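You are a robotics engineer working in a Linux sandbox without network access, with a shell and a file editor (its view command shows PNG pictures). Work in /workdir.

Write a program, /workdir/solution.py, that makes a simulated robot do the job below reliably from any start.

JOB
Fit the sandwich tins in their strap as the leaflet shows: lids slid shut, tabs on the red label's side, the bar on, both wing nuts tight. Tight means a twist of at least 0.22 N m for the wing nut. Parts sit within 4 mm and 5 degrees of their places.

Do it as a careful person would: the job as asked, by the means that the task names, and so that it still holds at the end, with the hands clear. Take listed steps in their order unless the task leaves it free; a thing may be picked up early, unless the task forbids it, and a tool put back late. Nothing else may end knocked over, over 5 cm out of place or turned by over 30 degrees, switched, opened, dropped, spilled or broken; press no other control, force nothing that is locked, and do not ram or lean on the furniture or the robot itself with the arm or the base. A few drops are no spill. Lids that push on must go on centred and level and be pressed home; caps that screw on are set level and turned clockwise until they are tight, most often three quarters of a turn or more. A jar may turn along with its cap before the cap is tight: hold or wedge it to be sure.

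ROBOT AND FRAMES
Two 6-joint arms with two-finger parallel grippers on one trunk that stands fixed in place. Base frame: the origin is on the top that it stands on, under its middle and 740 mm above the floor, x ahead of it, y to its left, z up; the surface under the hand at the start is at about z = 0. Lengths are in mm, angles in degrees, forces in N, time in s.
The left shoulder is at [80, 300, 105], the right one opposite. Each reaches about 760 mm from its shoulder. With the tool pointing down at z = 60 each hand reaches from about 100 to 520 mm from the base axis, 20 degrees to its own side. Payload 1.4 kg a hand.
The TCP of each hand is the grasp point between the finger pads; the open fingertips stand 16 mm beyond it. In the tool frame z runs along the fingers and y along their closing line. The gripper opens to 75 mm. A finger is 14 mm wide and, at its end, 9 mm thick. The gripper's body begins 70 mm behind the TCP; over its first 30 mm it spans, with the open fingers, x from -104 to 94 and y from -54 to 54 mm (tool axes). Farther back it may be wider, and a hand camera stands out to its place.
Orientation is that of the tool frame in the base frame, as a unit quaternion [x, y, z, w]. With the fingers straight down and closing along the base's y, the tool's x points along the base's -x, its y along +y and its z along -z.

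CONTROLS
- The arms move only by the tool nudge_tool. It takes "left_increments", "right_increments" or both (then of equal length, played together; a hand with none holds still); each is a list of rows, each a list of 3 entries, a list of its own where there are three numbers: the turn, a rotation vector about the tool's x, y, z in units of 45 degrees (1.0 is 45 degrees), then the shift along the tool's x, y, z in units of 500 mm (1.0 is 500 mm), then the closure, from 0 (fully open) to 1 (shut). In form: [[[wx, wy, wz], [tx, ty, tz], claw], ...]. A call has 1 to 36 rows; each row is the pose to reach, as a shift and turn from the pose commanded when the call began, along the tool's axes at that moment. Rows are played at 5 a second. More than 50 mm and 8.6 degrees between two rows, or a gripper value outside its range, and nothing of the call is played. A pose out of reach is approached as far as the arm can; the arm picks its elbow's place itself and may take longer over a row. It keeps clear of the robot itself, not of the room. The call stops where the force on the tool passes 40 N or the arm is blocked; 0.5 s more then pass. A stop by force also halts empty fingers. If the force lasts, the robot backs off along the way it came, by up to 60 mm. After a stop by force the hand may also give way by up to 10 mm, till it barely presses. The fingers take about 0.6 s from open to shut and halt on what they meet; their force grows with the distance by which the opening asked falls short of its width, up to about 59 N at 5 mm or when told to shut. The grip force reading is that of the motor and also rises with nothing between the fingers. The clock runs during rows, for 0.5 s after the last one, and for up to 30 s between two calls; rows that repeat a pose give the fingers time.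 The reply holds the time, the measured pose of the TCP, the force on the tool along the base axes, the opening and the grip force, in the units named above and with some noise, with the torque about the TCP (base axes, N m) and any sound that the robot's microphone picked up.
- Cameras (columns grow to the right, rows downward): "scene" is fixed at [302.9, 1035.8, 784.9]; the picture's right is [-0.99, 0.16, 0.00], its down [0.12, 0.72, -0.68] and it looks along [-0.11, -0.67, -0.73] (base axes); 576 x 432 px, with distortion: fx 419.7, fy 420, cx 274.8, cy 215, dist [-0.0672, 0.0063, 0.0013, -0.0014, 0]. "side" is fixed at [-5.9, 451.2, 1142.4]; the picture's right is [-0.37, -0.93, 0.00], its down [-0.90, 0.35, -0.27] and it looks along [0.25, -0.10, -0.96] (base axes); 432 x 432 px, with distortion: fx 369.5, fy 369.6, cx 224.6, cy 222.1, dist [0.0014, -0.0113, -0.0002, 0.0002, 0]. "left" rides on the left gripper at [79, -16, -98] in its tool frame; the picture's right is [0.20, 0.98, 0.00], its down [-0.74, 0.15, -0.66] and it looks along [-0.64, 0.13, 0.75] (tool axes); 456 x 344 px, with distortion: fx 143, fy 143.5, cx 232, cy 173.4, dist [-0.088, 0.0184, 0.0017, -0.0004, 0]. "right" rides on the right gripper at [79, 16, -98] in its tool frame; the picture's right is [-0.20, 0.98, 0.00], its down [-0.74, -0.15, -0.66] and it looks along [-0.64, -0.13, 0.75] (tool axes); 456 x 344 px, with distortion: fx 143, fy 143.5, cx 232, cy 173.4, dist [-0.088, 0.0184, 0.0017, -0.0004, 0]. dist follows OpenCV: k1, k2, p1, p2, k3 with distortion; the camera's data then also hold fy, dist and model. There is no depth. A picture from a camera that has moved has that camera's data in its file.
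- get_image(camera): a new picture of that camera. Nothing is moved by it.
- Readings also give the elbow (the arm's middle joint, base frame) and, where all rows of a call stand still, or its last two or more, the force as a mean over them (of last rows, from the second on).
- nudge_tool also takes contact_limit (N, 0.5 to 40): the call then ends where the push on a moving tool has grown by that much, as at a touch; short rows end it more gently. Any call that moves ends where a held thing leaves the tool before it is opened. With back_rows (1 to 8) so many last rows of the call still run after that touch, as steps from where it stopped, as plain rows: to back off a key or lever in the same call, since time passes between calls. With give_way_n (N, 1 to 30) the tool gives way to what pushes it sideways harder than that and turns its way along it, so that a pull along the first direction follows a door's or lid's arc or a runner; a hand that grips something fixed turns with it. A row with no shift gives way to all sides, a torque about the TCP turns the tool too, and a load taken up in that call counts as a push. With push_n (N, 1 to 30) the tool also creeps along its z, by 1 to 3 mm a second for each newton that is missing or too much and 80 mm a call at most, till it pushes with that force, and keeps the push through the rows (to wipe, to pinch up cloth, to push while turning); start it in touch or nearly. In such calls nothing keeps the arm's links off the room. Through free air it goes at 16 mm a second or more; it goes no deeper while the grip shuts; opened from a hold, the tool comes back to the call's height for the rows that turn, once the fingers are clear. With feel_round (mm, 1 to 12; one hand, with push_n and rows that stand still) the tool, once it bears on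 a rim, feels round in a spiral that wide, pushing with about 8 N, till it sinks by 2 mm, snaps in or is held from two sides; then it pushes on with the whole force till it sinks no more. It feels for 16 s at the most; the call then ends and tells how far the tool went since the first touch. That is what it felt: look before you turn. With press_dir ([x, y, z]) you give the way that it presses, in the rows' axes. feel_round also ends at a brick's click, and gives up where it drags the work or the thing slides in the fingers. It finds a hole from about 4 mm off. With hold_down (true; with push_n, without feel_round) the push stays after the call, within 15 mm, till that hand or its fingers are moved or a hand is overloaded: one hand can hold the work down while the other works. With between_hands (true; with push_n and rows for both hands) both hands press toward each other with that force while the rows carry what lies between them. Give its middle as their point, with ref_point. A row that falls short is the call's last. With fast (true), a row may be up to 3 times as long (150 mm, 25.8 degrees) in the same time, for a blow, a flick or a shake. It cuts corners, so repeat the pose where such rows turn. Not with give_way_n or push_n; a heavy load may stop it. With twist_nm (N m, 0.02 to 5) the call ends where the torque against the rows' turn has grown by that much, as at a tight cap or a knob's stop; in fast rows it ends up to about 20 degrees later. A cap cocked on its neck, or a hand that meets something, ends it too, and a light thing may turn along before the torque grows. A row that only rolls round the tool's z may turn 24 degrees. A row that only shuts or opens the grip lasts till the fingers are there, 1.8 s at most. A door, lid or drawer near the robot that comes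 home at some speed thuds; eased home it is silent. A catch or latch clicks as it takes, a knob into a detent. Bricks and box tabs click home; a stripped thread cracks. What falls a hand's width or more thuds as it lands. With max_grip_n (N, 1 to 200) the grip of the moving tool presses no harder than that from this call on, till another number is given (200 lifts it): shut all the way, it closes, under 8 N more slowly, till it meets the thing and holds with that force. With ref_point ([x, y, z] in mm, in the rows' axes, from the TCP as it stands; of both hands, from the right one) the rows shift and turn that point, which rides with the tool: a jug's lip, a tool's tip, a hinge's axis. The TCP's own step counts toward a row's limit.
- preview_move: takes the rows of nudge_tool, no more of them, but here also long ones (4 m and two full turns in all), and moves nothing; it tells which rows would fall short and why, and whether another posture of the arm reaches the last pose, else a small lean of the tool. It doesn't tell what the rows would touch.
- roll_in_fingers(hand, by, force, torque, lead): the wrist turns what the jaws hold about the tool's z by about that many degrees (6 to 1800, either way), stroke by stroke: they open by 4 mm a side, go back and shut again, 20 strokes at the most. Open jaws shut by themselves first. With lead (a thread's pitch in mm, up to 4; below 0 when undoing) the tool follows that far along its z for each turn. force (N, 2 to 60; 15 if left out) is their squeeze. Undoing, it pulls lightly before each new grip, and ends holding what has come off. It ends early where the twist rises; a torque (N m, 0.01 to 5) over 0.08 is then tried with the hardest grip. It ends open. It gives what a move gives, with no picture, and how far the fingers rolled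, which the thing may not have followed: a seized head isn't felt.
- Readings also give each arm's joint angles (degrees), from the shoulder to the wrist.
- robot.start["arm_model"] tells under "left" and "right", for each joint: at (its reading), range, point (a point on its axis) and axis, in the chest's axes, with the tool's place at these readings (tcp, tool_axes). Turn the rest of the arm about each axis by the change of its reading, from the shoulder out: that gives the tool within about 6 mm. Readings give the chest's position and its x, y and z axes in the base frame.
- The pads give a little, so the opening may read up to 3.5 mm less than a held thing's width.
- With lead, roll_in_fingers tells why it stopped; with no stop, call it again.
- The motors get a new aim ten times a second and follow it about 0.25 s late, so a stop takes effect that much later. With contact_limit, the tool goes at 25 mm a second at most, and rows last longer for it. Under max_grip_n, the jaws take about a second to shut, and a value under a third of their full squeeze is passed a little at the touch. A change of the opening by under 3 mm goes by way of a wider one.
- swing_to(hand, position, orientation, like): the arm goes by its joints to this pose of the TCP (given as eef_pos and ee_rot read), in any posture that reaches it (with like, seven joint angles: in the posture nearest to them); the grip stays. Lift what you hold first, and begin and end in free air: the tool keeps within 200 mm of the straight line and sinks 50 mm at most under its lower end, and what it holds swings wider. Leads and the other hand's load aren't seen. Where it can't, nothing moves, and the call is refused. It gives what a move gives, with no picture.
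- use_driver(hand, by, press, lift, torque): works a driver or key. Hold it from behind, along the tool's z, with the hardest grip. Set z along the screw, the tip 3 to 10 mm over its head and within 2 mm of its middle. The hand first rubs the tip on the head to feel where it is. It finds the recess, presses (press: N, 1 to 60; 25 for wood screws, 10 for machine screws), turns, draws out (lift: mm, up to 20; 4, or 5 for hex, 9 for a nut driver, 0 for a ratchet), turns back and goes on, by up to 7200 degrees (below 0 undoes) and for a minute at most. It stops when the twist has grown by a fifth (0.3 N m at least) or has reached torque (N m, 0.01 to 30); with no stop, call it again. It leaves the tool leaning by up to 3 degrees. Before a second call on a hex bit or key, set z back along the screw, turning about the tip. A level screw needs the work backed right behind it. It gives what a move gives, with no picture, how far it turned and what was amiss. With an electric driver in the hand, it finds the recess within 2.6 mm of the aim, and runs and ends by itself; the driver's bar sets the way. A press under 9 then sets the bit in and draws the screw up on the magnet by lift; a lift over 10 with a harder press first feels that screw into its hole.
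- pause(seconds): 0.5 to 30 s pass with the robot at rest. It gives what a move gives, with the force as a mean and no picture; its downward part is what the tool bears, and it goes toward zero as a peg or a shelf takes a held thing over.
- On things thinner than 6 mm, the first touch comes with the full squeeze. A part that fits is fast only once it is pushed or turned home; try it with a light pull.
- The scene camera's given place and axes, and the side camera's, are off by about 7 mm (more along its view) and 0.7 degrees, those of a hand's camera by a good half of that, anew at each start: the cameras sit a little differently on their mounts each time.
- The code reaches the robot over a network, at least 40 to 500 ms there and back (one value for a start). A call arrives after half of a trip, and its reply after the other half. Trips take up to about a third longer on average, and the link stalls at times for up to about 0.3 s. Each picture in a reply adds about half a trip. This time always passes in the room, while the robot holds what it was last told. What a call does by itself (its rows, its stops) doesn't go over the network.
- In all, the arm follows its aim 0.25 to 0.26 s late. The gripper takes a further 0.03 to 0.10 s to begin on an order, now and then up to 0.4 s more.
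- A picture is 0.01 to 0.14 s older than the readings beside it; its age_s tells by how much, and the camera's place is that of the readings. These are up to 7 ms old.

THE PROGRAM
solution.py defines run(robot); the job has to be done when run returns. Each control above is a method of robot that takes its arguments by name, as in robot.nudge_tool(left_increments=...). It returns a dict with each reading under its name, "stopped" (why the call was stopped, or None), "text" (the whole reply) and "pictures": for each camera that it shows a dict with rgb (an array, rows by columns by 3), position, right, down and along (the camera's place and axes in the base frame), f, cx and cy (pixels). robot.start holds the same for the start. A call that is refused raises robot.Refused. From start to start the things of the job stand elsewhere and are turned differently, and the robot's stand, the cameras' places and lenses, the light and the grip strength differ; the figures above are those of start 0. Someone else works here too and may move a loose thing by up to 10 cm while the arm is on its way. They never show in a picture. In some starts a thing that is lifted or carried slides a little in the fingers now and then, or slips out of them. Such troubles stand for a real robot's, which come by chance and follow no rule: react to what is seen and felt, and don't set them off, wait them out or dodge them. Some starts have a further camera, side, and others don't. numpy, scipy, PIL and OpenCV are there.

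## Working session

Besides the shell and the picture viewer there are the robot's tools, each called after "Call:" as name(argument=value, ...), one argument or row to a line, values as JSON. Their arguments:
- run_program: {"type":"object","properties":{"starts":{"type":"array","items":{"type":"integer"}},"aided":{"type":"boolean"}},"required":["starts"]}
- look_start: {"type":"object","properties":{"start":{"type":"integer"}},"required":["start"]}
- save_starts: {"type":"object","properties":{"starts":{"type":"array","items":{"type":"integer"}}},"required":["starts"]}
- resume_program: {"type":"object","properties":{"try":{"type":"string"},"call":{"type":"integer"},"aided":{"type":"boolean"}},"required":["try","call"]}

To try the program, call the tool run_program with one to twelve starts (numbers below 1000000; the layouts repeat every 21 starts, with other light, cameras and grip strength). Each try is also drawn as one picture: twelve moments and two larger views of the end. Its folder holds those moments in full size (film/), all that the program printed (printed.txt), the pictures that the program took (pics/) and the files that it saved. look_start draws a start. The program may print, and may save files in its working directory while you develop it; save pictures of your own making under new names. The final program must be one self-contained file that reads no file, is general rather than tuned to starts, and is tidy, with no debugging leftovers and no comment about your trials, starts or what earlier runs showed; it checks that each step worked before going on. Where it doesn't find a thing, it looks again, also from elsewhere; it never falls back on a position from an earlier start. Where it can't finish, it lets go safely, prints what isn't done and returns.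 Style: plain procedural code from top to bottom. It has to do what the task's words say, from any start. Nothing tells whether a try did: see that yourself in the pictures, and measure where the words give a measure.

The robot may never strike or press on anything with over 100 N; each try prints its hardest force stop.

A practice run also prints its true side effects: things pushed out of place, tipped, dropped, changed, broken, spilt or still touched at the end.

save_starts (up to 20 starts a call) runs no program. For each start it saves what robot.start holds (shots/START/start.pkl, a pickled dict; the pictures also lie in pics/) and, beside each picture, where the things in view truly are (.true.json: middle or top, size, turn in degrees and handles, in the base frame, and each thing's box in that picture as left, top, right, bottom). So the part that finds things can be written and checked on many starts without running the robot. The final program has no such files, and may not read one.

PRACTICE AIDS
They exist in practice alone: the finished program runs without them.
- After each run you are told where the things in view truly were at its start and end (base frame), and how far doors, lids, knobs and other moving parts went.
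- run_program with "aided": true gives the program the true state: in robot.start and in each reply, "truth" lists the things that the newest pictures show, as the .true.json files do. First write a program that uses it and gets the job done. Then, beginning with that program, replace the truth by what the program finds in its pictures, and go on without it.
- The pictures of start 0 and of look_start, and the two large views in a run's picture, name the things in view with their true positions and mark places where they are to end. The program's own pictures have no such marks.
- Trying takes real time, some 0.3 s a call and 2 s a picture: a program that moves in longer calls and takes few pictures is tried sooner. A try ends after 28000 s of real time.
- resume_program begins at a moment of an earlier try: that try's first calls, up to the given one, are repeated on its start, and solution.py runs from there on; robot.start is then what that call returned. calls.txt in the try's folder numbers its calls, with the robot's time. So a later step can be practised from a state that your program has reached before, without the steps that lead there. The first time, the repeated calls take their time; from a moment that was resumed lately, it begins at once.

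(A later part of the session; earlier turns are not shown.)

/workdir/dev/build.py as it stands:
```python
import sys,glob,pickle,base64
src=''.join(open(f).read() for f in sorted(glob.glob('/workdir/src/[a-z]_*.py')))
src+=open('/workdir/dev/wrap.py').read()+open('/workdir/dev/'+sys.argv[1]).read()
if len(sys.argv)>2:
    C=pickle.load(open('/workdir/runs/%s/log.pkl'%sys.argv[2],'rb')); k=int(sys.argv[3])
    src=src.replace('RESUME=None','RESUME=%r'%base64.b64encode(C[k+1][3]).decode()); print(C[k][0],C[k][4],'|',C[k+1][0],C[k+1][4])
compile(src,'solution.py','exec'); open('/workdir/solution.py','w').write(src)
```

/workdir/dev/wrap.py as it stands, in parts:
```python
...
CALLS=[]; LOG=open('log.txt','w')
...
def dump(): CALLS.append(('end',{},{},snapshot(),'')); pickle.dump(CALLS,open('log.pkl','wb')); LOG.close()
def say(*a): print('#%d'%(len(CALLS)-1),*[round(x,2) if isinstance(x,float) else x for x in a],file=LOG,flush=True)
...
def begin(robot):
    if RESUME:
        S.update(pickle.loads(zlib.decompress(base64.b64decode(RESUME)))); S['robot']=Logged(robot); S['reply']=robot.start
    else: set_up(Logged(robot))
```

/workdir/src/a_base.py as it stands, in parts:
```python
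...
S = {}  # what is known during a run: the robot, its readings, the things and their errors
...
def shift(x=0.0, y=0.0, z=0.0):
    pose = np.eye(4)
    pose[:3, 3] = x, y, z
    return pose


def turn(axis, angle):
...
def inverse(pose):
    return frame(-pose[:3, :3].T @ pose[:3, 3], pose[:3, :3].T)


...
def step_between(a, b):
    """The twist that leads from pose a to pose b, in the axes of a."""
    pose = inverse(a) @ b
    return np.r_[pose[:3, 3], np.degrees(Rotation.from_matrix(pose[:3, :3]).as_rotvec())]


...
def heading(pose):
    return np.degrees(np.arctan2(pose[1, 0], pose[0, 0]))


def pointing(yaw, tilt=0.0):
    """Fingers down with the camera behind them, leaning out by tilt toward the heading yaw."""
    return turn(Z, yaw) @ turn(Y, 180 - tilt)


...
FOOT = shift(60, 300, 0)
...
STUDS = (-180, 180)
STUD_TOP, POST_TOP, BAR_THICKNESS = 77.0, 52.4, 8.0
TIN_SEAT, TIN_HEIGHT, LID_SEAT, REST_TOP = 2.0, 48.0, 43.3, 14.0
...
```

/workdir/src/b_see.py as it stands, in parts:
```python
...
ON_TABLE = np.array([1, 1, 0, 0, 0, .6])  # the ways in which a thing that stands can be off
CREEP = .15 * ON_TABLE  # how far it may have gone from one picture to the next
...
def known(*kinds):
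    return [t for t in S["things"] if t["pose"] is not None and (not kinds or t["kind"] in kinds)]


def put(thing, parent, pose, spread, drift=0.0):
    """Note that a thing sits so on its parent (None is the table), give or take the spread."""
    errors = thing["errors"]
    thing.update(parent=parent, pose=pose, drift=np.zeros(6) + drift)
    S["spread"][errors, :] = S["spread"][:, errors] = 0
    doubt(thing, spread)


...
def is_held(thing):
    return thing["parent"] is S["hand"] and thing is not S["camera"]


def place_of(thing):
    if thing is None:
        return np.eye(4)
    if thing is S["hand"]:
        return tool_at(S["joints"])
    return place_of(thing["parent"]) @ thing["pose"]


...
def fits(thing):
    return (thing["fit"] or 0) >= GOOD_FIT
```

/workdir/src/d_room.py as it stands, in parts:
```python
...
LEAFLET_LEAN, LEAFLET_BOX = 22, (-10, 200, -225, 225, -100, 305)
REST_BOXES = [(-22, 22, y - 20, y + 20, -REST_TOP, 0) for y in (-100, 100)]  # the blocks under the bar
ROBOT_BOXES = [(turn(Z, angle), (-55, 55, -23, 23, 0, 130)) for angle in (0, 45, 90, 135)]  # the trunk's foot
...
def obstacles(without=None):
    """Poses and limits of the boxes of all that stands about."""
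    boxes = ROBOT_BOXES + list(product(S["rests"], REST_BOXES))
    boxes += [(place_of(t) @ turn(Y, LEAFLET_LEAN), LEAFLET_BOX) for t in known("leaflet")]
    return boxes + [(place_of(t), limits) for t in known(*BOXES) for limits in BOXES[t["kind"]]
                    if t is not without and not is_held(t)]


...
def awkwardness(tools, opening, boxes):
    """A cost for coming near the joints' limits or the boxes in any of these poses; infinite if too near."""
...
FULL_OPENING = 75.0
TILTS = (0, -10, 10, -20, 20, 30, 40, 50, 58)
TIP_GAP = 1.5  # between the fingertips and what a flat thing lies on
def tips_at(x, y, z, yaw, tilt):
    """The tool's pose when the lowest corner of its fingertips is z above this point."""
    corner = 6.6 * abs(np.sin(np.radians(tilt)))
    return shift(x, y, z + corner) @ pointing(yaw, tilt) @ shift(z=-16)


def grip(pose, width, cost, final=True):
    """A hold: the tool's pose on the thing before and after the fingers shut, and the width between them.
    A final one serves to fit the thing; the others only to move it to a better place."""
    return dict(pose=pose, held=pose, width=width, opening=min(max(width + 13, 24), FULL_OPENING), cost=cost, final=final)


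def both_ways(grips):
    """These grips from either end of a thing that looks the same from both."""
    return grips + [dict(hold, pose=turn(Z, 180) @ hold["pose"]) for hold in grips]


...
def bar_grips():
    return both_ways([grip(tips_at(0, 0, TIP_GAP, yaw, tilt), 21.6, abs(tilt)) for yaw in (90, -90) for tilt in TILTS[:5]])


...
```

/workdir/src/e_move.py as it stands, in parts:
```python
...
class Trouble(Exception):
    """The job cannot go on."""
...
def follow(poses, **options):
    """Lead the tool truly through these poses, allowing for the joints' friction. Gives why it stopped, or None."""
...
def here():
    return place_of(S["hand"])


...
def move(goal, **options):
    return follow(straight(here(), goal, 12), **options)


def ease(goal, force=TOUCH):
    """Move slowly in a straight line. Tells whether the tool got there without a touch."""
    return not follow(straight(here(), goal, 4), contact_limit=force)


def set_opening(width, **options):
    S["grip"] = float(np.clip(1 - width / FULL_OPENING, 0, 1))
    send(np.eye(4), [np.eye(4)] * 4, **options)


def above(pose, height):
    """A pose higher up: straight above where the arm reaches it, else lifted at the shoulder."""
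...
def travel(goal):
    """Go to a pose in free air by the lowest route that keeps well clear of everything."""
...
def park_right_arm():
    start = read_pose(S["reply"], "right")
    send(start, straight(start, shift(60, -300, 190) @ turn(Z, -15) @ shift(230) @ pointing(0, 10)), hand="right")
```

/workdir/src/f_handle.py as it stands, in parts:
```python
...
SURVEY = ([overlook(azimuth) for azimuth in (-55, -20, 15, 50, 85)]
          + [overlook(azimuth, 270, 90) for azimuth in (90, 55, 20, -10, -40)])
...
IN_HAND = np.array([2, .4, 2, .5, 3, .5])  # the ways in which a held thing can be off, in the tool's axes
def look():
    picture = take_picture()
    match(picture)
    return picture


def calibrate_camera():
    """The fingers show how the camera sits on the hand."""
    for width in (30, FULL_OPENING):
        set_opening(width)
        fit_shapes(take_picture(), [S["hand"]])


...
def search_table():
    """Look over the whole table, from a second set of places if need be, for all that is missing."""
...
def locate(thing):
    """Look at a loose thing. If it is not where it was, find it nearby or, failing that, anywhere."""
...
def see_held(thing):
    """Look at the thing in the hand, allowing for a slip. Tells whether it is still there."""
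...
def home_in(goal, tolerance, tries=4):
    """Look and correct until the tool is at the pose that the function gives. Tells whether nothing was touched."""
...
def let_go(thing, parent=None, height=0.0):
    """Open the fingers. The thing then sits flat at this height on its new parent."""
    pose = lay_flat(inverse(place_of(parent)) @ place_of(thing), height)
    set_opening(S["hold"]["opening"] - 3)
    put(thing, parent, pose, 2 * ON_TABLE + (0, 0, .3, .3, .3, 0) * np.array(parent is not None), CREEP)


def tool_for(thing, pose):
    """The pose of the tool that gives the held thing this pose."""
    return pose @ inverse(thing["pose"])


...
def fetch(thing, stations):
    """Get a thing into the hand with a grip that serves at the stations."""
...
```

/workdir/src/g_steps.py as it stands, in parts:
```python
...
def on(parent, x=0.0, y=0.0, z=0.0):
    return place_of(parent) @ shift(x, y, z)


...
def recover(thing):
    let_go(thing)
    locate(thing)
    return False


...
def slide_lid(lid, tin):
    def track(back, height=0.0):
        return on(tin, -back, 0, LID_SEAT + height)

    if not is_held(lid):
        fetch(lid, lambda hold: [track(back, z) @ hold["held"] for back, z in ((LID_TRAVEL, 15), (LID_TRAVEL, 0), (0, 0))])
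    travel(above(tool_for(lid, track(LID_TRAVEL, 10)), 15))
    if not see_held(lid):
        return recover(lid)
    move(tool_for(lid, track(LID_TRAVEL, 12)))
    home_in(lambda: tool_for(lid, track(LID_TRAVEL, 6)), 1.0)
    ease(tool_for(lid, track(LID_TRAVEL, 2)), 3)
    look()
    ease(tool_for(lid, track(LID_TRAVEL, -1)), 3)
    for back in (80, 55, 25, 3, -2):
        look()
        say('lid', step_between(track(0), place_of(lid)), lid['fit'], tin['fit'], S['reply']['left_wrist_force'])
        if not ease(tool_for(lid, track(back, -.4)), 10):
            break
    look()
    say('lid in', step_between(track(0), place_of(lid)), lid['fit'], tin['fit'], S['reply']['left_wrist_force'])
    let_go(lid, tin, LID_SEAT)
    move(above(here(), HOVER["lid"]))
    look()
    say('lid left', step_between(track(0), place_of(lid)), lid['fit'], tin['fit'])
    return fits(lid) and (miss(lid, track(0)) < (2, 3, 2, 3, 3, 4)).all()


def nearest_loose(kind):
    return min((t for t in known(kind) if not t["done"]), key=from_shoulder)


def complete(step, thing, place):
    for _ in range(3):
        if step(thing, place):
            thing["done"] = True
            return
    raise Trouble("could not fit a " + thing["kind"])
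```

View /workdir/view/a.png

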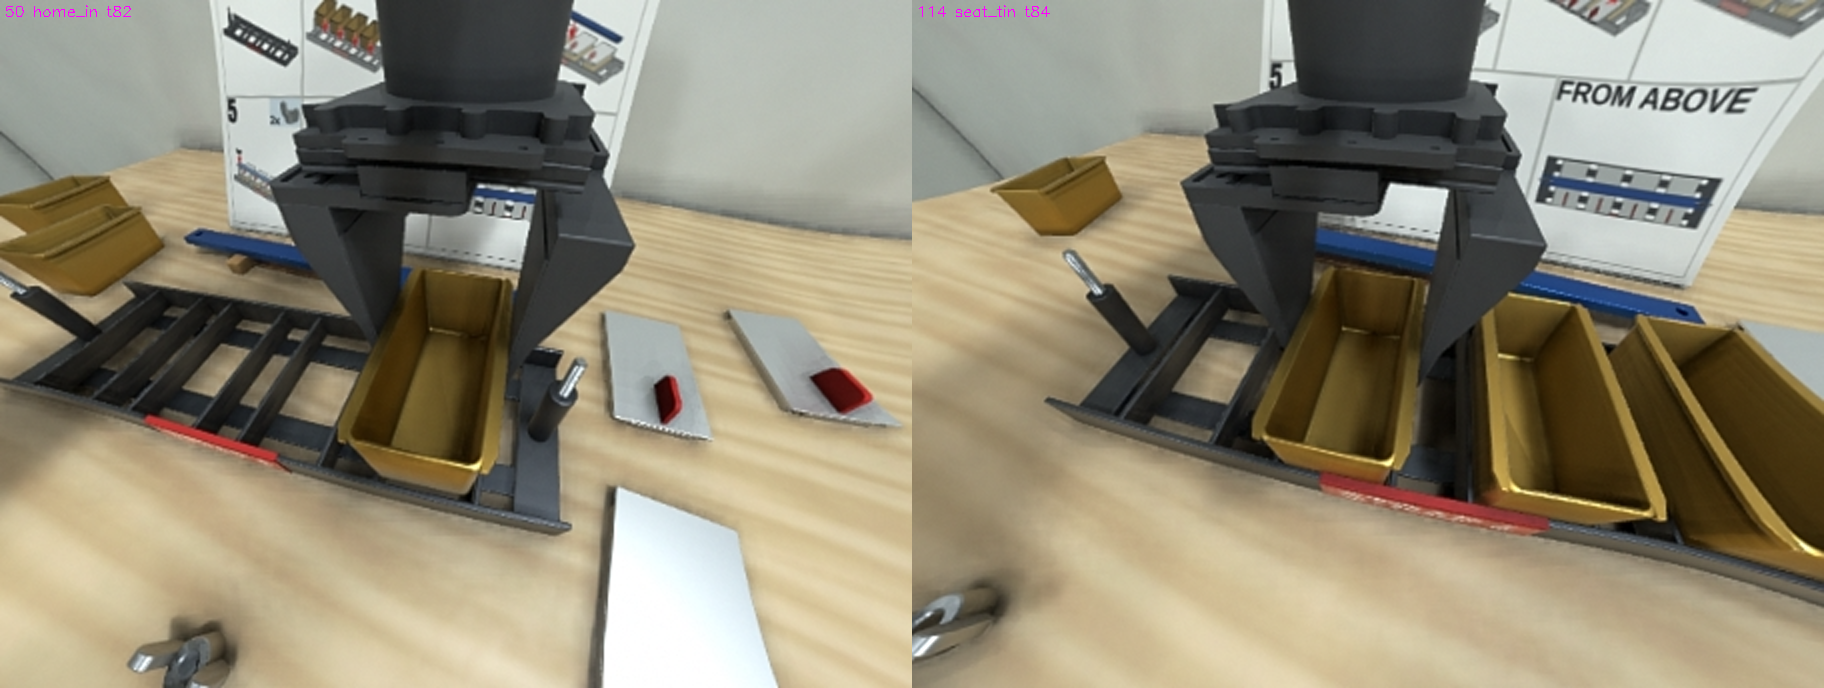

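```bash
cd /workdir && python - <<'E'
p='src/d_room.py'; s=open(p).read()
s=s.replace("[(-22, 22, y - 20, y + 20, -REST_TOP, 0) for y in (-100, 100)]","[(-25, 25, y - 10, y + 10, -REST_TOP, 0) for y in (-110, 110)]")
s=s.replace("return both_ways([grip(tips_at(0, 0, TIP_GAP, yaw, tilt), 21.6, abs(tilt)) for yaw in (90, -90) for tilt in TILTS[:5]])","return [grip(tips_at(0, 0, -3, yaw, tilt), 21.6, abs(tilt)) for yaw in (90, -90) for tilt in TILTS[:5]]")
open(p,'w').write(s)
p='src/g_steps.py'; s=open(p).read()
s=s.replace("for back in (80, 55, 25, 3, -2):","for back in (80, 45, 5, -8):")
s=s.replace("def nearest_loose",'''def gauge_bar(bar):
    """Look at the ends of the bar, which the hand camera cannot see once the bar is held."""
    if abs(step_between(place_of(S["strap"]), place_of(bar))[5]) > 90:
        put(bar, None, bar["pose"] @ turn(Z, 180), 2 * ON_TABLE, CREEP)
    set_opening(FULL_OPENING)
    for end in STUDS:
        views = [on(bar, -45, end, 95) @ pointing(0, tilt) for tilt in (10, 20, 30, 40, 50)]
        views = [view for view in views if awkwardness([view], FULL_OPENING, obstacles()) < 5]
        if views:
            travel(views[0])
            locate(bar)
            say('gauge', step_between(place_of(S["strap"]), place_of(bar)), bar['fit'])


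def lay_bar(bar, strap):
    def level(height, aside=0.0):
        return on(strap, 0, aside, height)

    if not is_held(bar):
        gauge_bar(bar)
        fetch(bar, lambda hold: [level(height) @ hold["held"] for height in (POST_TOP, STUD_TOP + 10)])
    travel(tool_for(bar, level(STUD_TOP + 22)))
    if not see_held(bar):
        return recover(bar)
    move(tool_for(bar, level(STUD_TOP + 10)))
    for aside in (0, 1.5, -1.5, 3, -3):
        home_in(lambda: tool_for(bar, level(STUD_TOP + 4, aside)), .5)
        say('bar over', step_between(level(STUD_TOP), place_of(bar)), bar['fit'])
        ease(tool_for(bar, level(STUD_TOP - 10, aside)), 4)
        look()
        say('bar on', step_between(level(STUD_TOP), place_of(bar)), bar['fit'], S['reply']['left_wrist_force'], S['reply']['left_wrist_torque'])
        if step_between(level(STUD_TOP), place_of(bar))[Z] < -5:
            break
        move(tool_for(bar, level(STUD_TOP + 6, aside)))
    else:
        raise Trouble("bar")
    ease(tool_for(bar, level(POST_TOP - 2, aside)), 8)
    look()
    say('bar down', step_between(level(POST_TOP), place_of(bar)), bar['fit'], S['reply']['left_wrist_force'])
    let_go(bar, strap, POST_TOP)
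    move(above(here(), 40))
    look()
    say('bar left', step_between(level(POST_TOP), place_of(bar)), bar['fit'])
    return fits(bar)


def over_stud(stud, height, roll, hold):
    """The tool's pose when it holds a nut at this height on a stud, rolled so far from the arm's plane."""
    x, y = on(S["strap"], y=stud)[:2, 3]
    azimuth = np.degrees(np.arctan2(y - FOOT[1, 3], x - FOOT[0, 3]))
    return shift(x, y, height) @ turn(Z, azimuth + roll - heading(hold @ turn(Y, 180))) @ hold


def nearest_loose''')
open(p,'w').write(s)
E
cat > dev/y3.py <<'E'
def run(robot):
    try:
        begin(robot)
        bar=known('bar')[0]
        complete(lay_bar,bar,S['strap'])
        nut=nearest_loose('nut'); stud=180
        fetch(nut,lambda hold:[over_stud(stud,z,roll,hold['held']) for z,roll in((STUD_TOP+10,90),(STUD_TOP,0),(STUD_TOP,-90))])
        say('hold',S['hold']['width'],S['width'],nut['pose'][:3,3])
        at=lambda z,roll: over_stud(stud,z,roll,inverse(nut['pose']))
        travel(at(STUD_TOP+25,90)); see_held(nut); move(at(STUD_TOP+10,90))
        home_in(lambda:at(STUD_TOP+4,90),.6)
        rel=lambda: step_between(on(S['strap'],0,stud,STUD_TOP),place_of(nut))
        say('over',rel(),nut['fit'])
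        ease(at(STUD_TOP-8,90),3); look(); say('on',rel(),nut['fit'],S['reply']['left_wrist_force'])
    except Trouble as e: print('TROUBLE',e)
    finally: dump()
E
python dev/build.py y3.py 011_start0 316; tail -2 runs/011_start0/calls.txt | cut -c1-200
```

```text
get_image complete>slide_lid>look | end 
315 485.9 s nudge_tool
316 486.2 s get_image
```

Call:
resume_program(
  try="011_start0",
  call=316,
  aided=true,
)

```text
start 0: the program ran to its end; ended at 612 s after 79 calls; force stops 0; side effects: none; picture: runs/012_start0/film.png
truly, at the start (base frame, mm): tin strap middle [315.0, 256.0, 39.0], turned -84.0 degrees; sandwich tin middle [217.0, 550.0, 24.0], turned -91.0 degrees; sliding lid middle [263.0, 6.0, 13.0], turned -95.0 degrees; sandwich tin middle [259.0, 664.0, 24.0], turned -88.0 degrees; sliding lid middle [259.0, -138.0, 13.0], turned -100.0 degrees; sandwich tin middle [374.0, 536.0, 24.0], turned -79.0 degrees; sliding lid middle [412.0, 3.0, 13.0], turned -88.0 degrees; sandwich tin middle [428.0, 678.0, 24.0], turned -72.0 degrees; sliding lid middle [457.0, -115.0, 13.0], turned -83.0 degrees; locking bar middle [433.0, 278.0, 18.0], turned -90.0 degrees; wing nut middle [171.0, 406.0, 11.0], turned -79.0 degrees; wing nut middle [191.0, 194.0, 11.0], turned -88.0 degrees; bar rest middle [433.0, 278.0, 7.0], turned -90.0 degrees; tin strap leaflet middle [586.0, 267.0, 133.0], turned -87.0 degrees
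truly, at the end (base frame, mm): tin strap middle [376.0, 262.0, 39.0], turned -92.0 degrees; sandwich tin middle [371.0, 139.0, 27.0], turned -93.0 degrees; sliding lid middle [345.0, 141.0, 58.0], turned -94.0 degrees; sandwich tin middle [377.0, 303.0, 27.0], turned -92.0 degrees; sliding lid middle [373.0, 303.0, 58.0], turned -92.0 degrees; sandwich tin middle [375.0, 221.0, 27.0], turned -92.0 degrees; sliding lid middle [412.0, 2.0, 13.0], turned -88.0 degrees; sandwich tin middle [377.0, 385.0, 38.0], turned -91.0 degrees; sliding lid middle [457.0, -116.0, 13.0], turned -83.0 degrees; locking bar middle [453.0, 276.0, 18.0], turned -92.0 degrees; wing nut middle [171.0, 406.0, 11.0], turned -79.0 degrees; wing nut middle [191.0, 194.0, 11.0], turned -88.0 degrees; bar rest middle [454.0, 276.0, 7.0], turned -92.0 degrees; tin strap leaflet middle [587.0, 266.0, 133.0], turned -87.0 degrees
TROUBLE could not pick up a bar
```

```bash
cd /workdir; cat runs/012_start0/log.txt | cut -c1-200 | head -20; head -5 runs/012_start0/calls.txt;  sed -n '78,86p;150,156p;310,320p' runs/012_start0/calls.txt; echo; sed -n '78,86p;150,156p' runs/011_start0/calls.txt
```

```text
#3 gauge [137.7   4.6  14.    0.    0.   -8.6] 0.61
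#5 gauge [139.3   3.4  14.    0.    0.   -8.8] 0.58
#11   ! complete>lay_bar>fetch>pick>ease stopped in row 4 (left hand): the force on the tool changed by as much as was asked; the commanded pose now lies on the row's line, as far along as the tool go
#20   ! complete>lay_bar>fetch>pick>ease stopped in row 3 (left hand): the force on the tool changed by as much as was asked; the commanded pose now lies on the row's line, as far along as the tool go
#31   ! complete>lay_bar>fetch>pick>ease stopped in row 3 (left hand): the force on the tool changed by as much as was asked; the commanded pose now lies on the row's line, as far along as the tool go
#40   ! complete>lay_bar>fetch>pick>ease stopped in row 4 (left hand): the force on the tool changed by as much as was asked; the commanded pose now lies on the row's line, as far along as the tool go
#49   ! complete>lay_bar>fetch>pick>ease stopped in row 3 (left hand): the force on the tool changed by as much as was asked; the commanded pose now lies on the row's line, as far along as the tool go
#58   ! complete>lay_bar>fetch>pick>ease stopped in row 3 (left hand): the force on the tool changed by as much as was asked; the commanded pose now lies on the row's line, as far along as the tool go
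#67   ! complete>lay_bar>fetch>pick>ease stopped in row 3 (left hand): the force on the tool changed by as much as was asked; the commanded pose now lies on the row's line, as far along as the tool go
#76   ! complete>lay_bar>fetch>pick>ease stopped in row 2 (left hand): the force on the tool changed by as much as was asked; the commanded pose now lies on the row's line, as far along as the tool go
1 1.7 s nudge_tool
2 4.7 s nudge_tool
3 6.5 s nudge_tool
4 6.6 s get_image
5 8.9 s nudge_tool
78 138.8 s get_image
79 140.3 s nudge_tool
80 140.5 s get_image
81 142.8 s nudge_tool
82 144.3 s nudge_tool
83 144.6 s get_image
84 146.9 s nudge_tool
85 148.5 s nudge_tool
86 148.6 s get_image
150 242.4 s get_image
151 244.6 s nudge_tool
152 244.7 s get_image
153 246.5 s nudge_tool
154 246.7 s get_image
155 249.5 s nudge_tool
156 250.8 s nudge_tool
310 478.9 s nudge_tool
311 479.2 s get_image
312 481.4 s nudge_tool
313 481.7 s get_image
314 484.4 s nudge_tool
315 485.7 s nudge_tool
316 485.9 s get_image
317 487.9 s nudge_tool
318 491.1 s nudge_tool
319 491.4 s get_image
320 497.4 s nudge_tool

78 140.4 s get_image
79 142.2 s nudge_tool
80 142.4 s get_image
81 144.7 s nudge_tool
82 146.7 s nudge_tool
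83 146.9 s get_image
84 149.1 s nudge_tool
85 150.6 s nudge_tool
86 150.9 s get_image
150 246.6 s get_image
151 248.8 s nudge_tool
152 249.1 s get_image
153 251.2 s nudge_tool
154 251.4 s get_image
155 254.2 s nudge_tool
156 255.6 s nudge_tool
```

View /workdir/runs/012_start0/film.png

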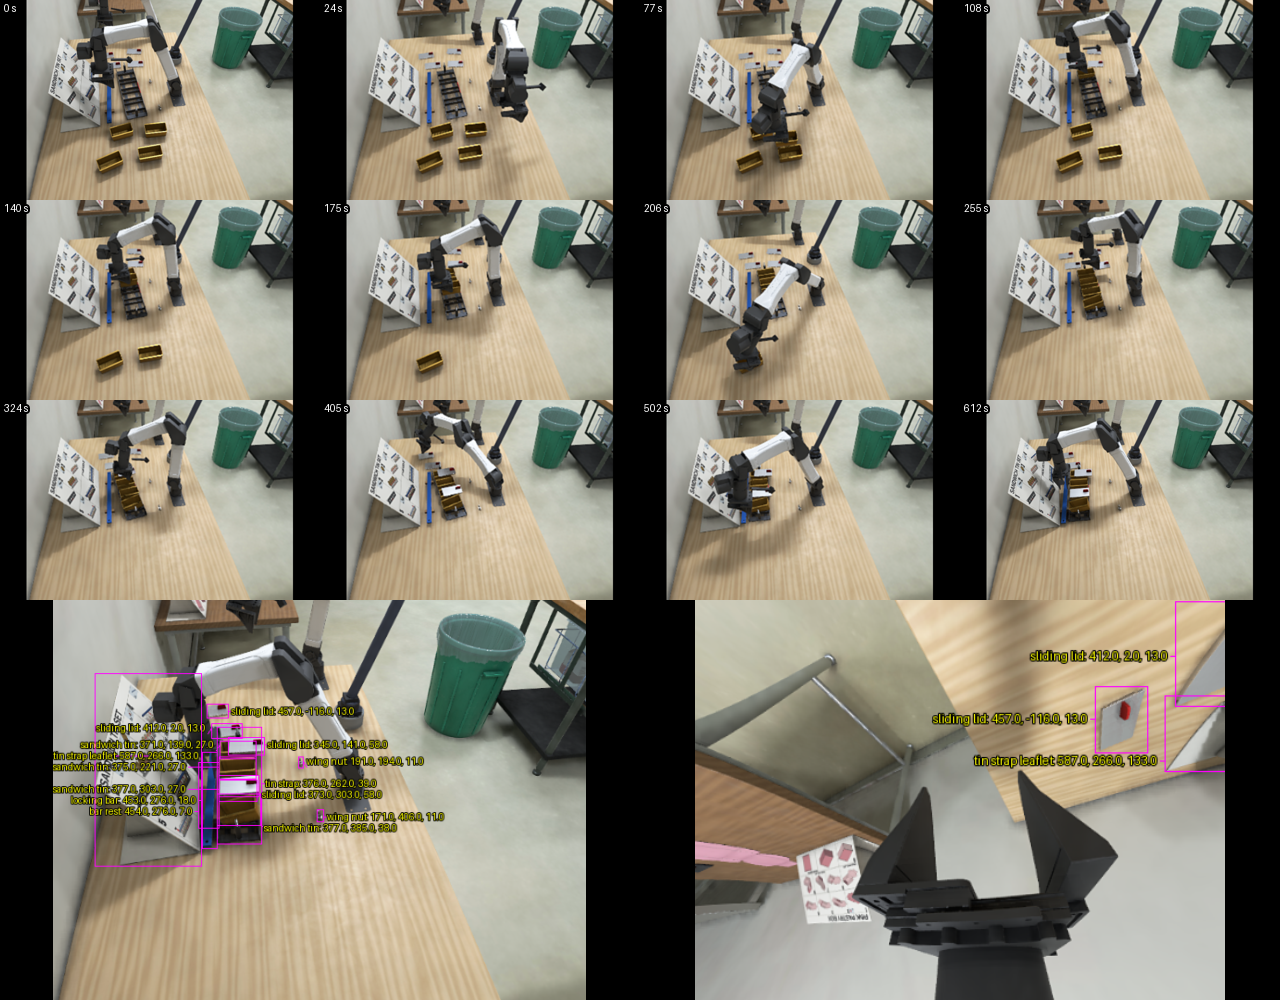

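```bash
cd /workdir && cat > dev/y3.py <<'E'
def truth_of(name):
    return [(t['centre'],t['yaw'],t['tilt']) for t in CALLS[-1][2].get('truth',[]) if t['name']==name]
def run(robot):
    try:
        begin(robot)
        park_right_arm(); travel(SURVEY[0]); calibrate_camera(); search_table(); S['rests']=[place_of(t) for t in known('bar')]
        bar=known('bar')[0]
        complete(lay_bar,bar,S['strap'])
        nut=nearest_loose('nut'); stud=180; strap=S['strap']
        fetch(nut,lambda hold:[over_stud(stud,z,roll,hold['held']) for z,roll in((STUD_TOP+10,90),(STUD_TOP,0),(STUD_TOP,-90))])
        say('hold',S['hold']['width'],S['width'],nut['pose'][:3,3])
        at=lambda z,roll: over_stud(stud,z,roll,inverse(nut['pose']))
        travel(at(STUD_TOP+25,90)); see_held(nut); move(at(STUD_TOP+10,90))
        home_in(lambda:at(STUD_TOP+4,90),.6)
        rel=lambda: step_between(on(S['strap'],0,stud,STUD_TOP),place_of(nut))
        W=lambda:(S['reply']['left_wrist_force'],S['reply']['left_wrist_torque'],S['width'])
        say('over',rel(),nut['fit'])
        ease(at(STUD_TOP-8,90),3); look(); say('on',rel(),nut['fit'],W(),truth_of('wing nut'))
        hold=S['hold']; roll=90
        for k in range(40):
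            h=STUD_TOP+rel()[2]-(1.5 if k<2 else 0)
            stop=follow([at(h-(roll-r)/360,r) for r in np.linspace(roll,-90,31)[1:]],twist_nm=.3)
            say('stroke',k,rel(),W(),stop and stop[:80])
            if k<3 or stop: look(); say('  seen',rel(),nut['fit'],strap['fit'],truth_of('wing nut'),truth_of('tin strap'))
            if stop:
                for i in range(2): S['robot'].pause(seconds=1); say('  pause',CALLS[-1][2]['left_wrist_torque'])
            r=rel(); set_opening(50); put(nut,strap,shift(0,stud,STUD_TOP+r[2])@turn(Z,heading(inverse(place_of(strap))@place_of(nut))),(.5,.5,1,1,1,6),(.1,.1,.3,.1,.1,1))
            if k==0: look(); say('  free',rel(),nut['fit'],truth_of('wing nut'))
            now=heading(inverse(over_stud(stud,0,0,hold['held']))@here())*-1
            roll=(heading(place_of(nut)@hold['held']@turn(Y,180))-heading(over_stud(stud,0,0,hold['held'])@turn(Y,180))+75)%180-75
            follow([over_stud(stud,STUD_TOP+r[2],a,hold['held']) for a in np.linspace(now,roll,26)[1:]])
            look(); say('  back',now,roll,rel(),nut['fit'],truth_of('wing nut'),truth_of('tin strap'))
            if stop and k>3: break
            roll=(heading(place_of(nut)@hold['held']@turn(Y,180))-heading(over_stud(stud,0,0,hold['held'])@turn(Y,180))-roll+90)%180-90+roll
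            h=STUD_TOP+rel()[2]; move(over_stud(stud,h,roll,hold['held']))
            set_opening(0,max_grip_n=40)
            put(nut,S['hand'],inverse(hold['held']),IN_HAND/2,IN_HAND/4)
    except Trouble as e: print('TROUBLE',e)
    finally: dump()
E
python dev/build.py y3.py
```

```text
(no output)
```

Call:
run_program(
  starts=[0,9,8],
  aided=true,
)

```text
start 0: the program ran to its end; ended at 413 s after 175 calls; force stops 0; side effects: none; picture: runs/013_start0/film.png
truly, at the start (base frame, mm): tin strap middle [315.0, 256.0, 39.0], turned -84.0 degrees; sandwich tin middle [217.0, 550.0, 24.0], turned -91.0 degrees; sliding lid middle [263.0, 6.0, 13.0], turned -95.0 degrees; sandwich tin middle [259.0, 664.0, 24.0], turned -88.0 degrees; sliding lid middle [259.0, -138.0, 13.0], turned -100.0 degrees; sandwich tin middle [374.0, 536.0, 24.0], turned -79.0 degrees; sliding lid middle [412.0, 3.0, 13.0], turned -88.0 degrees; sandwich tin middle [428.0, 678.0, 24.0], turned -72.0 degrees; sliding lid middle [457.0, -115.0, 13.0], turned -83.0 degrees; locking bar middle [433.0, 278.0, 18.0], turned -90.0 degrees; wing nut middle [171.0, 406.0, 11.0], turned -79.0 degrees; wing nut middle [191.0, 194.0, 11.0], turned -88.0 degrees; bar rest middle [433.0, 278.0, 7.0], turned -90.0 degrees; tin strap leaflet middle [586.0, 267.0, 133.0], turned -87.0 degrees
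truly, at the end (base frame, mm): tin strap middle [316.0, 257.0, 39.0], turned -84.0 degrees; sandwich tin middle [217.0, 550.0, 24.0], turned -91.0 degrees; sliding lid middle [263.0, 6.0, 13.0], turned -95.0 degrees; sandwich tin middle [259.0, 664.0, 24.0], turned -88.0 degrees; sliding lid middle [259.0, -138.0, 13.0], turned -100.0 degrees; sandwich tin middle [374.0, 536.0, 24.0], turned -79.0 degrees; sliding lid middle [412.0, 3.0, 13.0], turned -88.0 degrees; sandwich tin middle [428.0, 678.0, 24.0], turned -72.0 degrees; sliding lid middle [457.0, -115.0, 13.0], turned -83.0 degrees; locking bar middle [316.0, 256.0, 57.0], turned -84.0 degrees; wing nut middle [297.0, 436.0, 72.0], turned 85.0 degrees; wing nut middle [191.0, 194.0, 11.0], turned -88.0 degrees; bar rest middle [433.0, 278.0, 7.0], turned -90.0 degrees; tin strap leaflet middle [586.0, 267.0, 133.0], turned -87.0 degrees

start 9: the program crashed; ended at 164 s after 99 calls; force stops 0; side effects: none; picture: runs/013_start9/film.png
truly, at the start (base frame, mm): tin strap middle [332.0, 288.0, 39.0], turned -92.0 degrees; sandwich tin middle [243.0, 543.0, 24.0], turned -94.0 degrees; sliding lid middle [186.0, 12.0, 13.0], turned -92.0 degrees; sandwich tin middle [272.0, 678.0, 24.0], turned -86.0 degrees; sliding lid middle [206.0, -123.0, 13.0], turned -91.0 degrees; sandwich tin middle [391.0, 545.0, 24.0], turned -75.0 degrees; sliding lid middle [327.0, 25.0, 13.0], turned -89.0 degrees; sandwich tin middle [471.0, 631.0, 24.0], turned -88.0 degrees; sliding lid middle [371.0, -137.0, 13.0], turned -83.0 degrees; locking bar middle [444.0, 267.0, 18.0], turned -90.0 degrees; wing nut middle [202.0, 334.0, 11.0], turned -90.0 degrees; wing nut middle [203.0, 109.0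, 11.0], turned -76.0 degrees; bar rest middle [444.0, 267.0, 7.0], turned -90.0 degrees; tin strap leaflet middle [585.0, 262.0, 133.0], turned -91.0 degrees
truly, at the end (base frame, mm): tin strap middle [332.0, 288.0, 39.0], turned -92.0 degrees; sandwich tin middle [243.0, 543.0, 24.0], turned -94.0 degrees; sliding lid middle [186.0, 12.0, 13.0], turned -92.0 degrees; sandwich tin middle [272.0, 678.0, 24.0], turned -86.0 degrees; sliding lid middle [206.0, -123.0, 13.0], turned -91.0 degrees; sandwich tin middle [391.0, 545.0, 24.0], turned -75.0 degrees; sliding lid middle [327.0, 25.0, 13.0], turned -89.0 degrees; sandwich tin middle [471.0, 631.0, 24.0], turned -88.0 degrees; sliding lid middle [371.0, -137.0, 13.0], turned -83.0 degrees; locking bar middle [331.0, 288.0, 57.0], turned -91.0 degrees; wing nut middle [317.0, 448.0, 16.0], turned -9.0 degrees; wing nut middle [203.0, 109.0, 11.0], turned -76.0 degrees; bar rest middle [444.0, 267.0, 7.0], turned -90.0 degrees; tin strap leaflet middle [585.0, 262.0, 133.0], turned -91.0 degrees
Traceback (most recent call last):
  File "solution.py", line 1379, in run
    follow([over_stud(stud,STUD_TOP+r[2],a,hold['held']) for a in np.linspace(now,roll,26)[1:]])
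    ~~~~~~^^^^^^^^^^^^^^^^^^^^^^^^^^^^^^^^^^^^^^^^^^^^^^^^^^^^^^^^^^^^^^^^^^^^^^^^^^^^^^^^^^^^^^
  File "solution.py", line 869, in follow
    stopped = send(links(S["aim"])[3], [links(aim)[3] for aim in aims], **options)
  File "solution.py", line 856, in send
    note_reply(S["robot"].nudge_tool(**{hand + "_increments": rows}, **options))
               ~~~~~~~~~~~~~~~~~~~~~^^^^^^^^^^^^^^^^^^^^^^^^^^^^^^^^^^^^^^^^^^^
  File "solution.py", line 1334, in call
    r=getattr(s.r,name)(**kw); CALLS.append((name,kw,slim(r),state,where))
Refused: row 1 steps farther than a row can; nothing moved

start 8: the program ran to its end; ended at 366 s after 173 calls; force stops 0; side effects: none; picture: runs/013_start8/film.png
truly, at the start (base frame, mm): tin strap middle [335.0, 278.0, 39.0], turned -90.0 degrees; sandwich tin middle [265.0, 528.0, 24.0], turned -91.0 degrees; sliding lid middle [209.0, -9.0, 13.0], turned -85.0 degrees; sandwich tin middle [279.0, 644.0, 24.0], turned -73.0 degrees; sliding lid middle [230.0, -137.0, 13.0], turned -66.0 degrees; sandwich tin middle [396.0, 540.0, 24.0], turned -87.0 degrees; sliding lid middle [495.0, 6.0, 13.0], turned -96.0 degrees; sandwich tin middle [477.0, 642.0, 24.0], turned -72.0 degrees; sliding lid middle [388.0, -136.0, 13.0], turned -77.0 degrees; locking bar middle [450.0, 282.0, 18.0], turned -92.0 degrees; wing nut middle [192.0, 385.0, 11.0], turned -140.0 degrees; wing nut middle [167.0, 61.0, 11.0], turned -57.0 degrees; bar rest middle [450.0, 282.0, 7.0], turned -92.0 degrees; tin strap leaflet middle [603.0, 295.0, 133.0], turned -93.0 degrees
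truly, at the end (base frame, mm): tin strap middle [336.0, 278.0, 39.0], turned -90.0 degrees; sandwich tin middle [265.0, 528.0, 24.0], turned -91.0 degrees; sliding lid middle [209.0, -9.0, 13.0], turned -85.0 degrees; sandwich tin middle [279.0, 644.0, 24.0], turned -73.0 degrees; sliding lid middle [230.0, -137.0, 13.0], turned -66.0 degrees; sandwich tin middle [396.0, 540.0, 24.0], turned -87.0 degrees; sliding lid middle [495.0, 6.0, 13.0], turned -96.0 degrees; sandwich tin middle [477.0, 642.0, 24.0], turned -72.0 degrees; sliding lid middle [388.0, -136.0, 13.0], turned -77.0 degrees; locking bar middle [336.0, 279.0, 57.0], turned -90.0 degrees; wing nut middle [336.0, 458.0, 72.0], turned -174.0 degrees; wing nut middle [167.0, 61.0, 11.0], turned -57.0 degrees; bar rest middle [450.0, 282.0, 7.0], turned -92.0 degrees; tin strap leaflet middle [603.0, 295.0, 133.0], turned -93.0 degrees
```

```bash
cd /workdir; for s in 0 9; do echo == $s; sed -E 's/\[".*//; s/\[.stopped.*//' runs/013_start$s/log.txt | cut -c1-230; done; echo == 8;  sed -E 's/\[".*//; s/\[.stopped.*//' runs/013_start8/log.txt | cut -c1-200 | (head -22; echo ...; tail -12)
```

```text
== 0
#30 gauge [118.8   8.1  14.    0.   -0.   -6.4] 0.8
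#32 gauge [118.7   8.   14.    0.   -0.   -6.4] 0.84
#57 bar over [ 0.6 -1.   4.1 -0.2  0.1 -0. ] 0.85
#59 bar on [  0.1  -0.8 -10.1  -0.4   0.1  -0. ] 0.85 [0.1, -0.1, -1.1] [0.01, 0.02, -0.03]
#60   ! complete>lay_bar>ease stopped in row 5 (left hand): the force on the tool changed by as much as was asked; the commanded pose now lies on the row's line, as far along as the tool got 
#61 bar down [ 0.4 -0.6  0.8  1.4  0.1  0.1] 0.86 [-0.7, -0.4, 1.5]
#64 bar left [ 0.  -0.6 -0.   0.  -0.   0.5] 0.87
#78 hold 14.8 13.5 [-0.7 -0.4 19.7]
#84 over [-0.1  0.1  3.8  0.3  0.3 22.3] 0.71
#85   ! ease stopped in row 3 (left hand): the force on the tool changed by as much as was asked; the commanded pose now lies on the row's line, as far along as the tool got 
#86 on [ 0.2  0.8 -3.4  0.7  0.3 22.3] 0.69 ([-0.9, -0.7, -0.9], [-0.01, 0.0, 0.02], 13.5) [([296.0, 435.0, 86.0], -70.0, 1), ([191.0, 194.0, 11.0], -88.0, 0)]
#87 stroke 0 [   0.    -2.1   -3.9    0.6   -0.6 -157.9] ([1.5, 0.6, 0.9], [0.01, 0.02, 0.02], 13.5) None
#88   seen [  -0.5   -1.3   -3.     0.6   -0.4 -157.5] 0.73 0.7 [([296.0, 435.0, 86.0], 110.0, 0), ([191.0, 194.0, 11.0], -88.0, 0)] [([315.0, 256.0, 39.0], -84.0, 0)]
#90   free [  -0.     0.    -3.     0.     0.  -157.7] 0.5 [([295.0, 435.0, 78.0], 110.0, 0), ([191.0, 194.0, 11.0], -88.0, 0)]
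#92   back -89.94 89.94 [   0.2   -0.4   -4.6   -0.     0.3 -164.2] 0.73 [([295.0, 435.0, 78.0], 110.0, 0), ([191.0, 194.0, 11.0], -88.0, 0)] [([315.0, 256.0, 39.0], -84.0, 0)]
#95 stroke 1 [   0.5   -1.3   -5.7    0.2   -0.3 -157.3] ([0.0, 0.3, 3.9], [0.04, -0.13, 0.05], 13.8) None
#96   seen [  -1.1    1.4   -5.9    0.1    0.4 -156.7] 0.72 0.73 [([296.0, 435.0, 77.0], -62.0, 0), ([191.0, 194.0, 11.0], -88.0, 0)] [([315.0, 256.0, 39.0], -84.0, 0)]
#99   back -89.78 90.21 [   0.1   -0.2   -6.7    0.1    0.2 -157.9] 0.77 [([295.0, 435.0, 77.0], -62.0, 0), ([191.0, 194.0, 11.0], -88.0, 0)] [([315.0, 256.0, 39.0], -84.0, 0)]
#102 stroke 2 [   0.2   -1.1   -7.     0.2   -0.5 -157.3] ([-1.8, -0.2, 0.6], [0.09, -0.09, 0.04], 14.1) None
#103   seen [  -0.9    1.3   -7.4    0.1   -0.2 -156.8] 0.75 0.73 [([296.0, 435.0, 77.0], 120.0, 0), ([191.0, 194.0, 11.0], -88.0, 0)] [([316.0, 256.0, 39.0], -84.0, 0)]
#106   back -89.21 90.8 [   0.    -0.2   -7.8    0.1    0.2 -156.4] 0.77 [([296.0, 435.0, 77.0], 120.0, 0), ([191.0, 194.0, 11.0], -88.0, 0)] [([316.0, 256.0, 39.0], -84.0, 0)]
#109 stroke 3 [   0.3   -1.4   -7.6   -0.1   -0.4 -157.5] ([1.7, 1.6, 0.6], [-0.07, 0.11, 0.05], 13.8) None
#112   back -90.04 89.96 [   0.1   -0.2   -8.2    0.1    0.2 -156.2] 0.8 [([296.0, 435.0, 76.0], -60.0, 0), ([191.0, 194.0, 11.0], -88.0, 0)] [([316.0, 256.0, 39.0], -84.0, 0)]
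#115 stroke 4 [   0.6   -2.5   -8.9    0.3   -1.1 -157.4] ([2.1, 0.0, 1.1], [0.08, -0.07, 0.06], 13.8) None
#118   back -89.92 90.08 [  -0.    -0.2   -9.2    0.2    0.1 -155.9] 0.79 [([296.0, 435.0, 76.0], 121.0, 0), ([191.0, 194.0, 11.0], -88.0, 0)] [([316.0, 256.0, 39.0], -84.0, 0)]
#121 stroke 5 [   0.3   -2.2   -9.    -0.    -0.2 -157.1] ([1.1, 0.1, 0.0], [-0.01, -0.06, 0.03], 14.0) None
#124   back -89.67 90.33 [  -0.    -0.2   -9.5    0.3    0.2 -155.2] 0.81 [([296.0, 435.0, 75.0], -59.0, 0), ([191.0, 194.0, 11.0], -88.0, 0)] [([316.0, 256.0, 39.0], -84.0, 0)]
#127 stroke 6 [   0.9   -2.6   -9.3    0.2   -0.9 -157.1] ([1.7, 0.1, 2.0], [-0.01, -0.06, 0.06], 13.6) None
#130   back -90.09 89.91 [   0.    -0.2   -9.7    0.2    0.1 -155.9] 0.82 [([296.0, 435.0, 75.0], 120.0, 0), ([191.0, 194.0, 11.0], -88.0, 0)] [([316.0, 256.0, 39.0], -84.0, 0)]
#133 stroke 7 [   0.5   -2.3  -10.1   -0.2   -0.9 -157.5] ([-0.8, -1.2, 0.6], [0.07, -0.09, 0.05], 13.8) None
#136   back -90.09 89.91 [   0.    -0.1  -10.5    0.2    0.1 -156. ] 0.82 [([296.0, 435.0, 74.0], -60.0, 0), ([191.0, 194.0, 11.0], -88.0, 0)] [([316.0, 257.0, 39.0], -84.0, 0)]
#139 stroke 8 [   0.7   -2.4  -10.7   -0.1   -0.8 -157. ] ([1.3, 2.0, 1.7], [-0.13, 0.08, 0.05], 14.0) None
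#142   back -89.84 90.16 [  -0.    -0.2  -11.     0.4    0.1 -155. ] 0.82 [([297.0, 436.0, 74.0], 121.0, 0), ([191.0, 194.0, 11.0], -88.0, 0)] [([316.0, 257.0, 39.0], -84.0, 0)]
#145 stroke 9 [   0.6   -2.1  -10.5    0.4   -0.6 -157.5] ([2.7, -0.3, 1.9], [0.03, 0.07, 0.03], 13.8) None
#148   back -90.28 89.72 [   0.    -0.2  -11.1    0.1    0.1 -155.1] 0.81 [([297.0, 436.0, 73.0], -59.0, 0), ([191.0, 194.0, 11.0], -88.0, 0)] [([316.0, 257.0, 39.0], -84.0, 0)]
#151 stroke 10 [   0.2   -1.4  -11.7    0.    -0.5 -156.9] ([1.6, -1.4, 2.6], [0.11, -0.06, 0.04], 13.8) None
#154   back -89.83 90.17 [  -0.    -0.2  -12.1    0.1    0.2 -155.2] 0.83 [([297.0, 436.0, 73.0], 121.0, 0), ([191.0, 194.0, 11.0], -88.0, 0)] [([316.0, 257.0, 39.0], -84.0, 0)]
#157 stroke 11 [   0.4   -2.1  -12.6   -0.    -0.8 -157. ] ([-0.2, -1.2, -0.1], [0.09, -0.12, 0.05], 13.7) None
#160   back -90.22 89.78 [  -0.    -0.1  -12.9    0.2    0.1 -154.6] 0.81 [([297.0, 436.0, 72.0], -59.0, 0), ([191.0, 194.0, 11.0], -88.0, 0)] [([316.0, 257.0, 39.0], -84.0, 0)]
#163 stroke 12 [   0.7   -2.4  -13.5   -0.1   -0.9 -157.2] ([-0.3, 1.3, -0.5], [-0.05, -0.05, 0.04], 13.9) None
#166   back -90.01 89.99 [  -0.    -0.1  -13.6    0.3    0.1 -155.6] 0.8 [([297.0, 436.0, 72.0], 121.0, 0), ([191.0, 194.0, 11.0], -88.0, 0)] [([316.0, 257.0, 39.0], -84.0, 0)]
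#169   !  stopped in row 12 (left hand): the torque grew by the amount asked; the commanded pose is now the measured one 
#169 stroke 13 [ -0.7  -1.7 -13.2  -0.6   0.6 -39.1] ([-1.3, 0.0, -0.1], [-0.1, -0.08, 0.04], 13.7) stopped in row 12 (left hand): the torque grew by the amount asked; the commande
#170   seen [ -0.4  -0.7 -13.2  -0.4   0.6 -38.9] 0.4 0.74 [([297.0, 436.0, 72.0], 85.0, 0), ([191.0, 194.0, 11.0], -88.0, 0)] [([316.0, 257.0, 39.0], -84.0, 0)]
#171   pause [-0.06, -0.12, 0.09]
#172   pause [-0.07, -0.13, 0.1]
#175   back 28.39 28.39 [ -0.   -0.  -13.4   0.   -0.1 -36.3] 0.63 [([297.0, 436.0, 72.0], 85.0, 0), ([191.0, 194.0, 11.0], -88.0, 0)] [([316.0, 257.0, 39.0], -84.0, 0)]
== 9
#30 gauge [112.4 -18.2  14.   -0.   -0.    1.2] 0.79
#32 gauge [112.2 -18.2  14.   -0.   -0.    1.3] 0.83
#54 bar over [ 0.1  0.   3.6 -0.   0.1 -0.2] 0.85
#56 bar on [ -0.    0.  -10.   -0.    0.2  -0.1] 0.86 [-0.7, 0.5, -1.4] [0.03, 0.01, -0.03]
#57   ! complete>lay_bar>ease stopped in row 5 (left hand): the force on the tool changed by as much as was asked; the commanded pose now lies on the row's line, as far along as the tool got 
#58 bar down [ 0.2 -0.   1.8  1.4 -0.1 -0.1] 0.86 [0.1, 1.2, -0.4]
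#61 bar left [-0.5  0.   0.   0.  -0.   0.4] 0.87
#81 hold 14.8 13.5 [ 2.  -0.4 22.1]
#92 over [-0.4  0.6  4.4 -0.1 -0.  34.2] 0.66
#93   ! ease stopped in row 4 (left hand): the force on the tool changed by as much as was asked; the commanded pose now lies on the row's line, as far along as the tool got 
#94 on [-1.1  2.5 -5.4  1.5  0.2 34.2] 0.68 ([-0.6, 0.4, -0.6], [0.04, 0.0, -0.01], 13.5) [([337.0, 466.0, 85.0], -69.0, 11), ([203.0, 109.0, 11.0], -76.0, 0)]
#95 stroke 0 [   1.8   -2.    -4.3    0.8   -0.7 -146.1] ([0.7, -0.1, 5.8], [-0.02, -0.01, 0.0], 13.5) None
#96   seen [  -0.2    0.1   -3.3    1.1   -1.5 -146.1] 0.73 0.78 [([335.0, 472.0, 87.0], 110.0, 10), ([203.0, 109.0, 11.0], -76.0, 0)] [([332.0, 288.0, 39.0], -92.0, 0)]
#98   free [   0.     0.    -3.3   -0.    -0.  -145.9] 0.47 [([317.0, 448.0, 16.0], -9.0, 81), ([203.0, 109.0, 11.0], -76.0, 0)]
== 8
#30 gauge [114.    3.9  14.   -0.   -0.   -2.4] 0.77
#32 gauge [113.9   4.   14.   -0.   -0.   -2.4] 0.83
#57 bar over [ 0.5  0.3  3.9  0.1 -0.1  0.1] 0.86
#59 bar on [  0.5  -0.6 -10.2  -0.2   0.2   0. ] 0.86 [-0.5, 0.2, -1.6] [-0.02, 0.04, 0.0]
#60   ! complete>lay_bar>ease stopped in row 5 (left hand): the force on the tool changed by as much as was asked; the commanded pose now lies on the row's line, as far along as the tool got 
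#61 bar down [ 0.3  0.3  0.6  0.8  0.1 -0.2] 0.86 [-0.5, -0.1, -0.3]
#64 bar left [ 0.2  0.4  0.   0.1  0.  -0.1] 0.86
#78 hold 35 33.9 [-0.3  0.1 22.8]
#88 over [ -0.4   0.    3.7   0.1  -0.  120.3] 0.74
#90 on [  0.6  -0.7  -6.8  -0.7   0.7 120.3] 0.76 ([0.6, 0.2, 0.7], [-0.02, 0.05, 0.0], 33.9) [([335.0, 458.0, 79.0], -148.0, 1), ([167.0, 61.0, 11.0], -57.0, 0)]
#91 stroke 0 [  0.   -0.1  -8.7   0.2  -0.2 -59.2] ([1.9, -0.5, 1.6], [0.05, 0.01, 0.1], 33.9) None
#92   seen [ -0.5   1.4  -8.8   0.6   0.7 -59.1] 0.73 0.71 [([335.0, 458.0, 77.0], 32.0, 0), ([167.0, 61.0, 11.0], -57.0, 0)] [([335.0, 278.0, 39.0], -90.0, 0)]
#94   free [ -0.    0.3  -9.4  -0.2   0.2 -58.3] 0.75 [([335.0, 458.0, 77.0], 32.0, 0), ([167.0, 61.0, 11.0], -57.0, 0)]
#96   back -90.04 91.54 [  0.    0.2  -9.6  -0.    0.  -57.8] 0.64 [([335.0, 458.0, 77.0], 32.0, 0), ([167.0, 61.0, 11.0], -57.0, 0)] [([335.0, 278.0, 39.0], -90.0, 0)]
#99 stroke 1 [  0.5  -1.4 -10.7  -0.3  -0.1 -59.6] ([-1.0, 0.3, -0.8], [0.03, -0.02, 0.05], 33.9) None
#100   seen [ -0.3   0.9  -9.7   0.    0.2 -59.2] 0.78 0.72 [([335.0, 458.0, 77.0], -149.0, 0), ([167.0, 61.0, 11.0], -57.0, 0)] [([335.0, 278.0, 39.0], -90.0, 0)]
#103   back -89.38 90.62 [  0.   -0.   -9.7  -0.   -0.1 -59.8] 0.68 [([335.0, 458.0, 77.0], -149.0, 0), ([167.0, 61.0, 11.0], -57.0, 0)] [([335.0, 278.0, 39.0], -90.0, 0)]
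#106 stroke 2 [ -0.2   0.1 -10.6  -0.1  -0.2 -59.3] ([-1.5, 0.5, 0.4], [0.09, -0.2, 0.04], 33.9) None
#107   seen [ -0.5   1.2  -9.8   0.1   0.1 -59.1] 0.76 0.71 [([335.0, 458.0, 76.0], 32.0, 0), ([167.0, 61.0, 11.0], -57.0, 0)] [([335.0, 278.0, 39.0], -90.0, 0)]
#110   back -89.75 90.26 [ -0.   -0.   -9.8   0.1  -0.1 -58.9] 0.7 [([335.0, 458.0, 76.0], 31.0, 0), ([167.0, 61.0, 11.0], -57.0, 0)] [([335.0, 278.0, 39.0], -90.0, 0)]
#113 stroke 3 [  1.3  -1.7 -11.   -0.1  -0.4 -59.3] ([1.0, 0.5, 0.1], [0.14, -0.23, 0.06], 33.6) None
#116   back -90.01 89.99 [ -0.   -0.  -10.9  -0.   -0.1 -59.4] 0.69 [([335.0, 458.0, 76.0], -149.0, 0), ([167.0, 61.0, 11.0], -57.0, 0)] [([335.0, 278.0, 39.0], -90.0, 0)]
...
```

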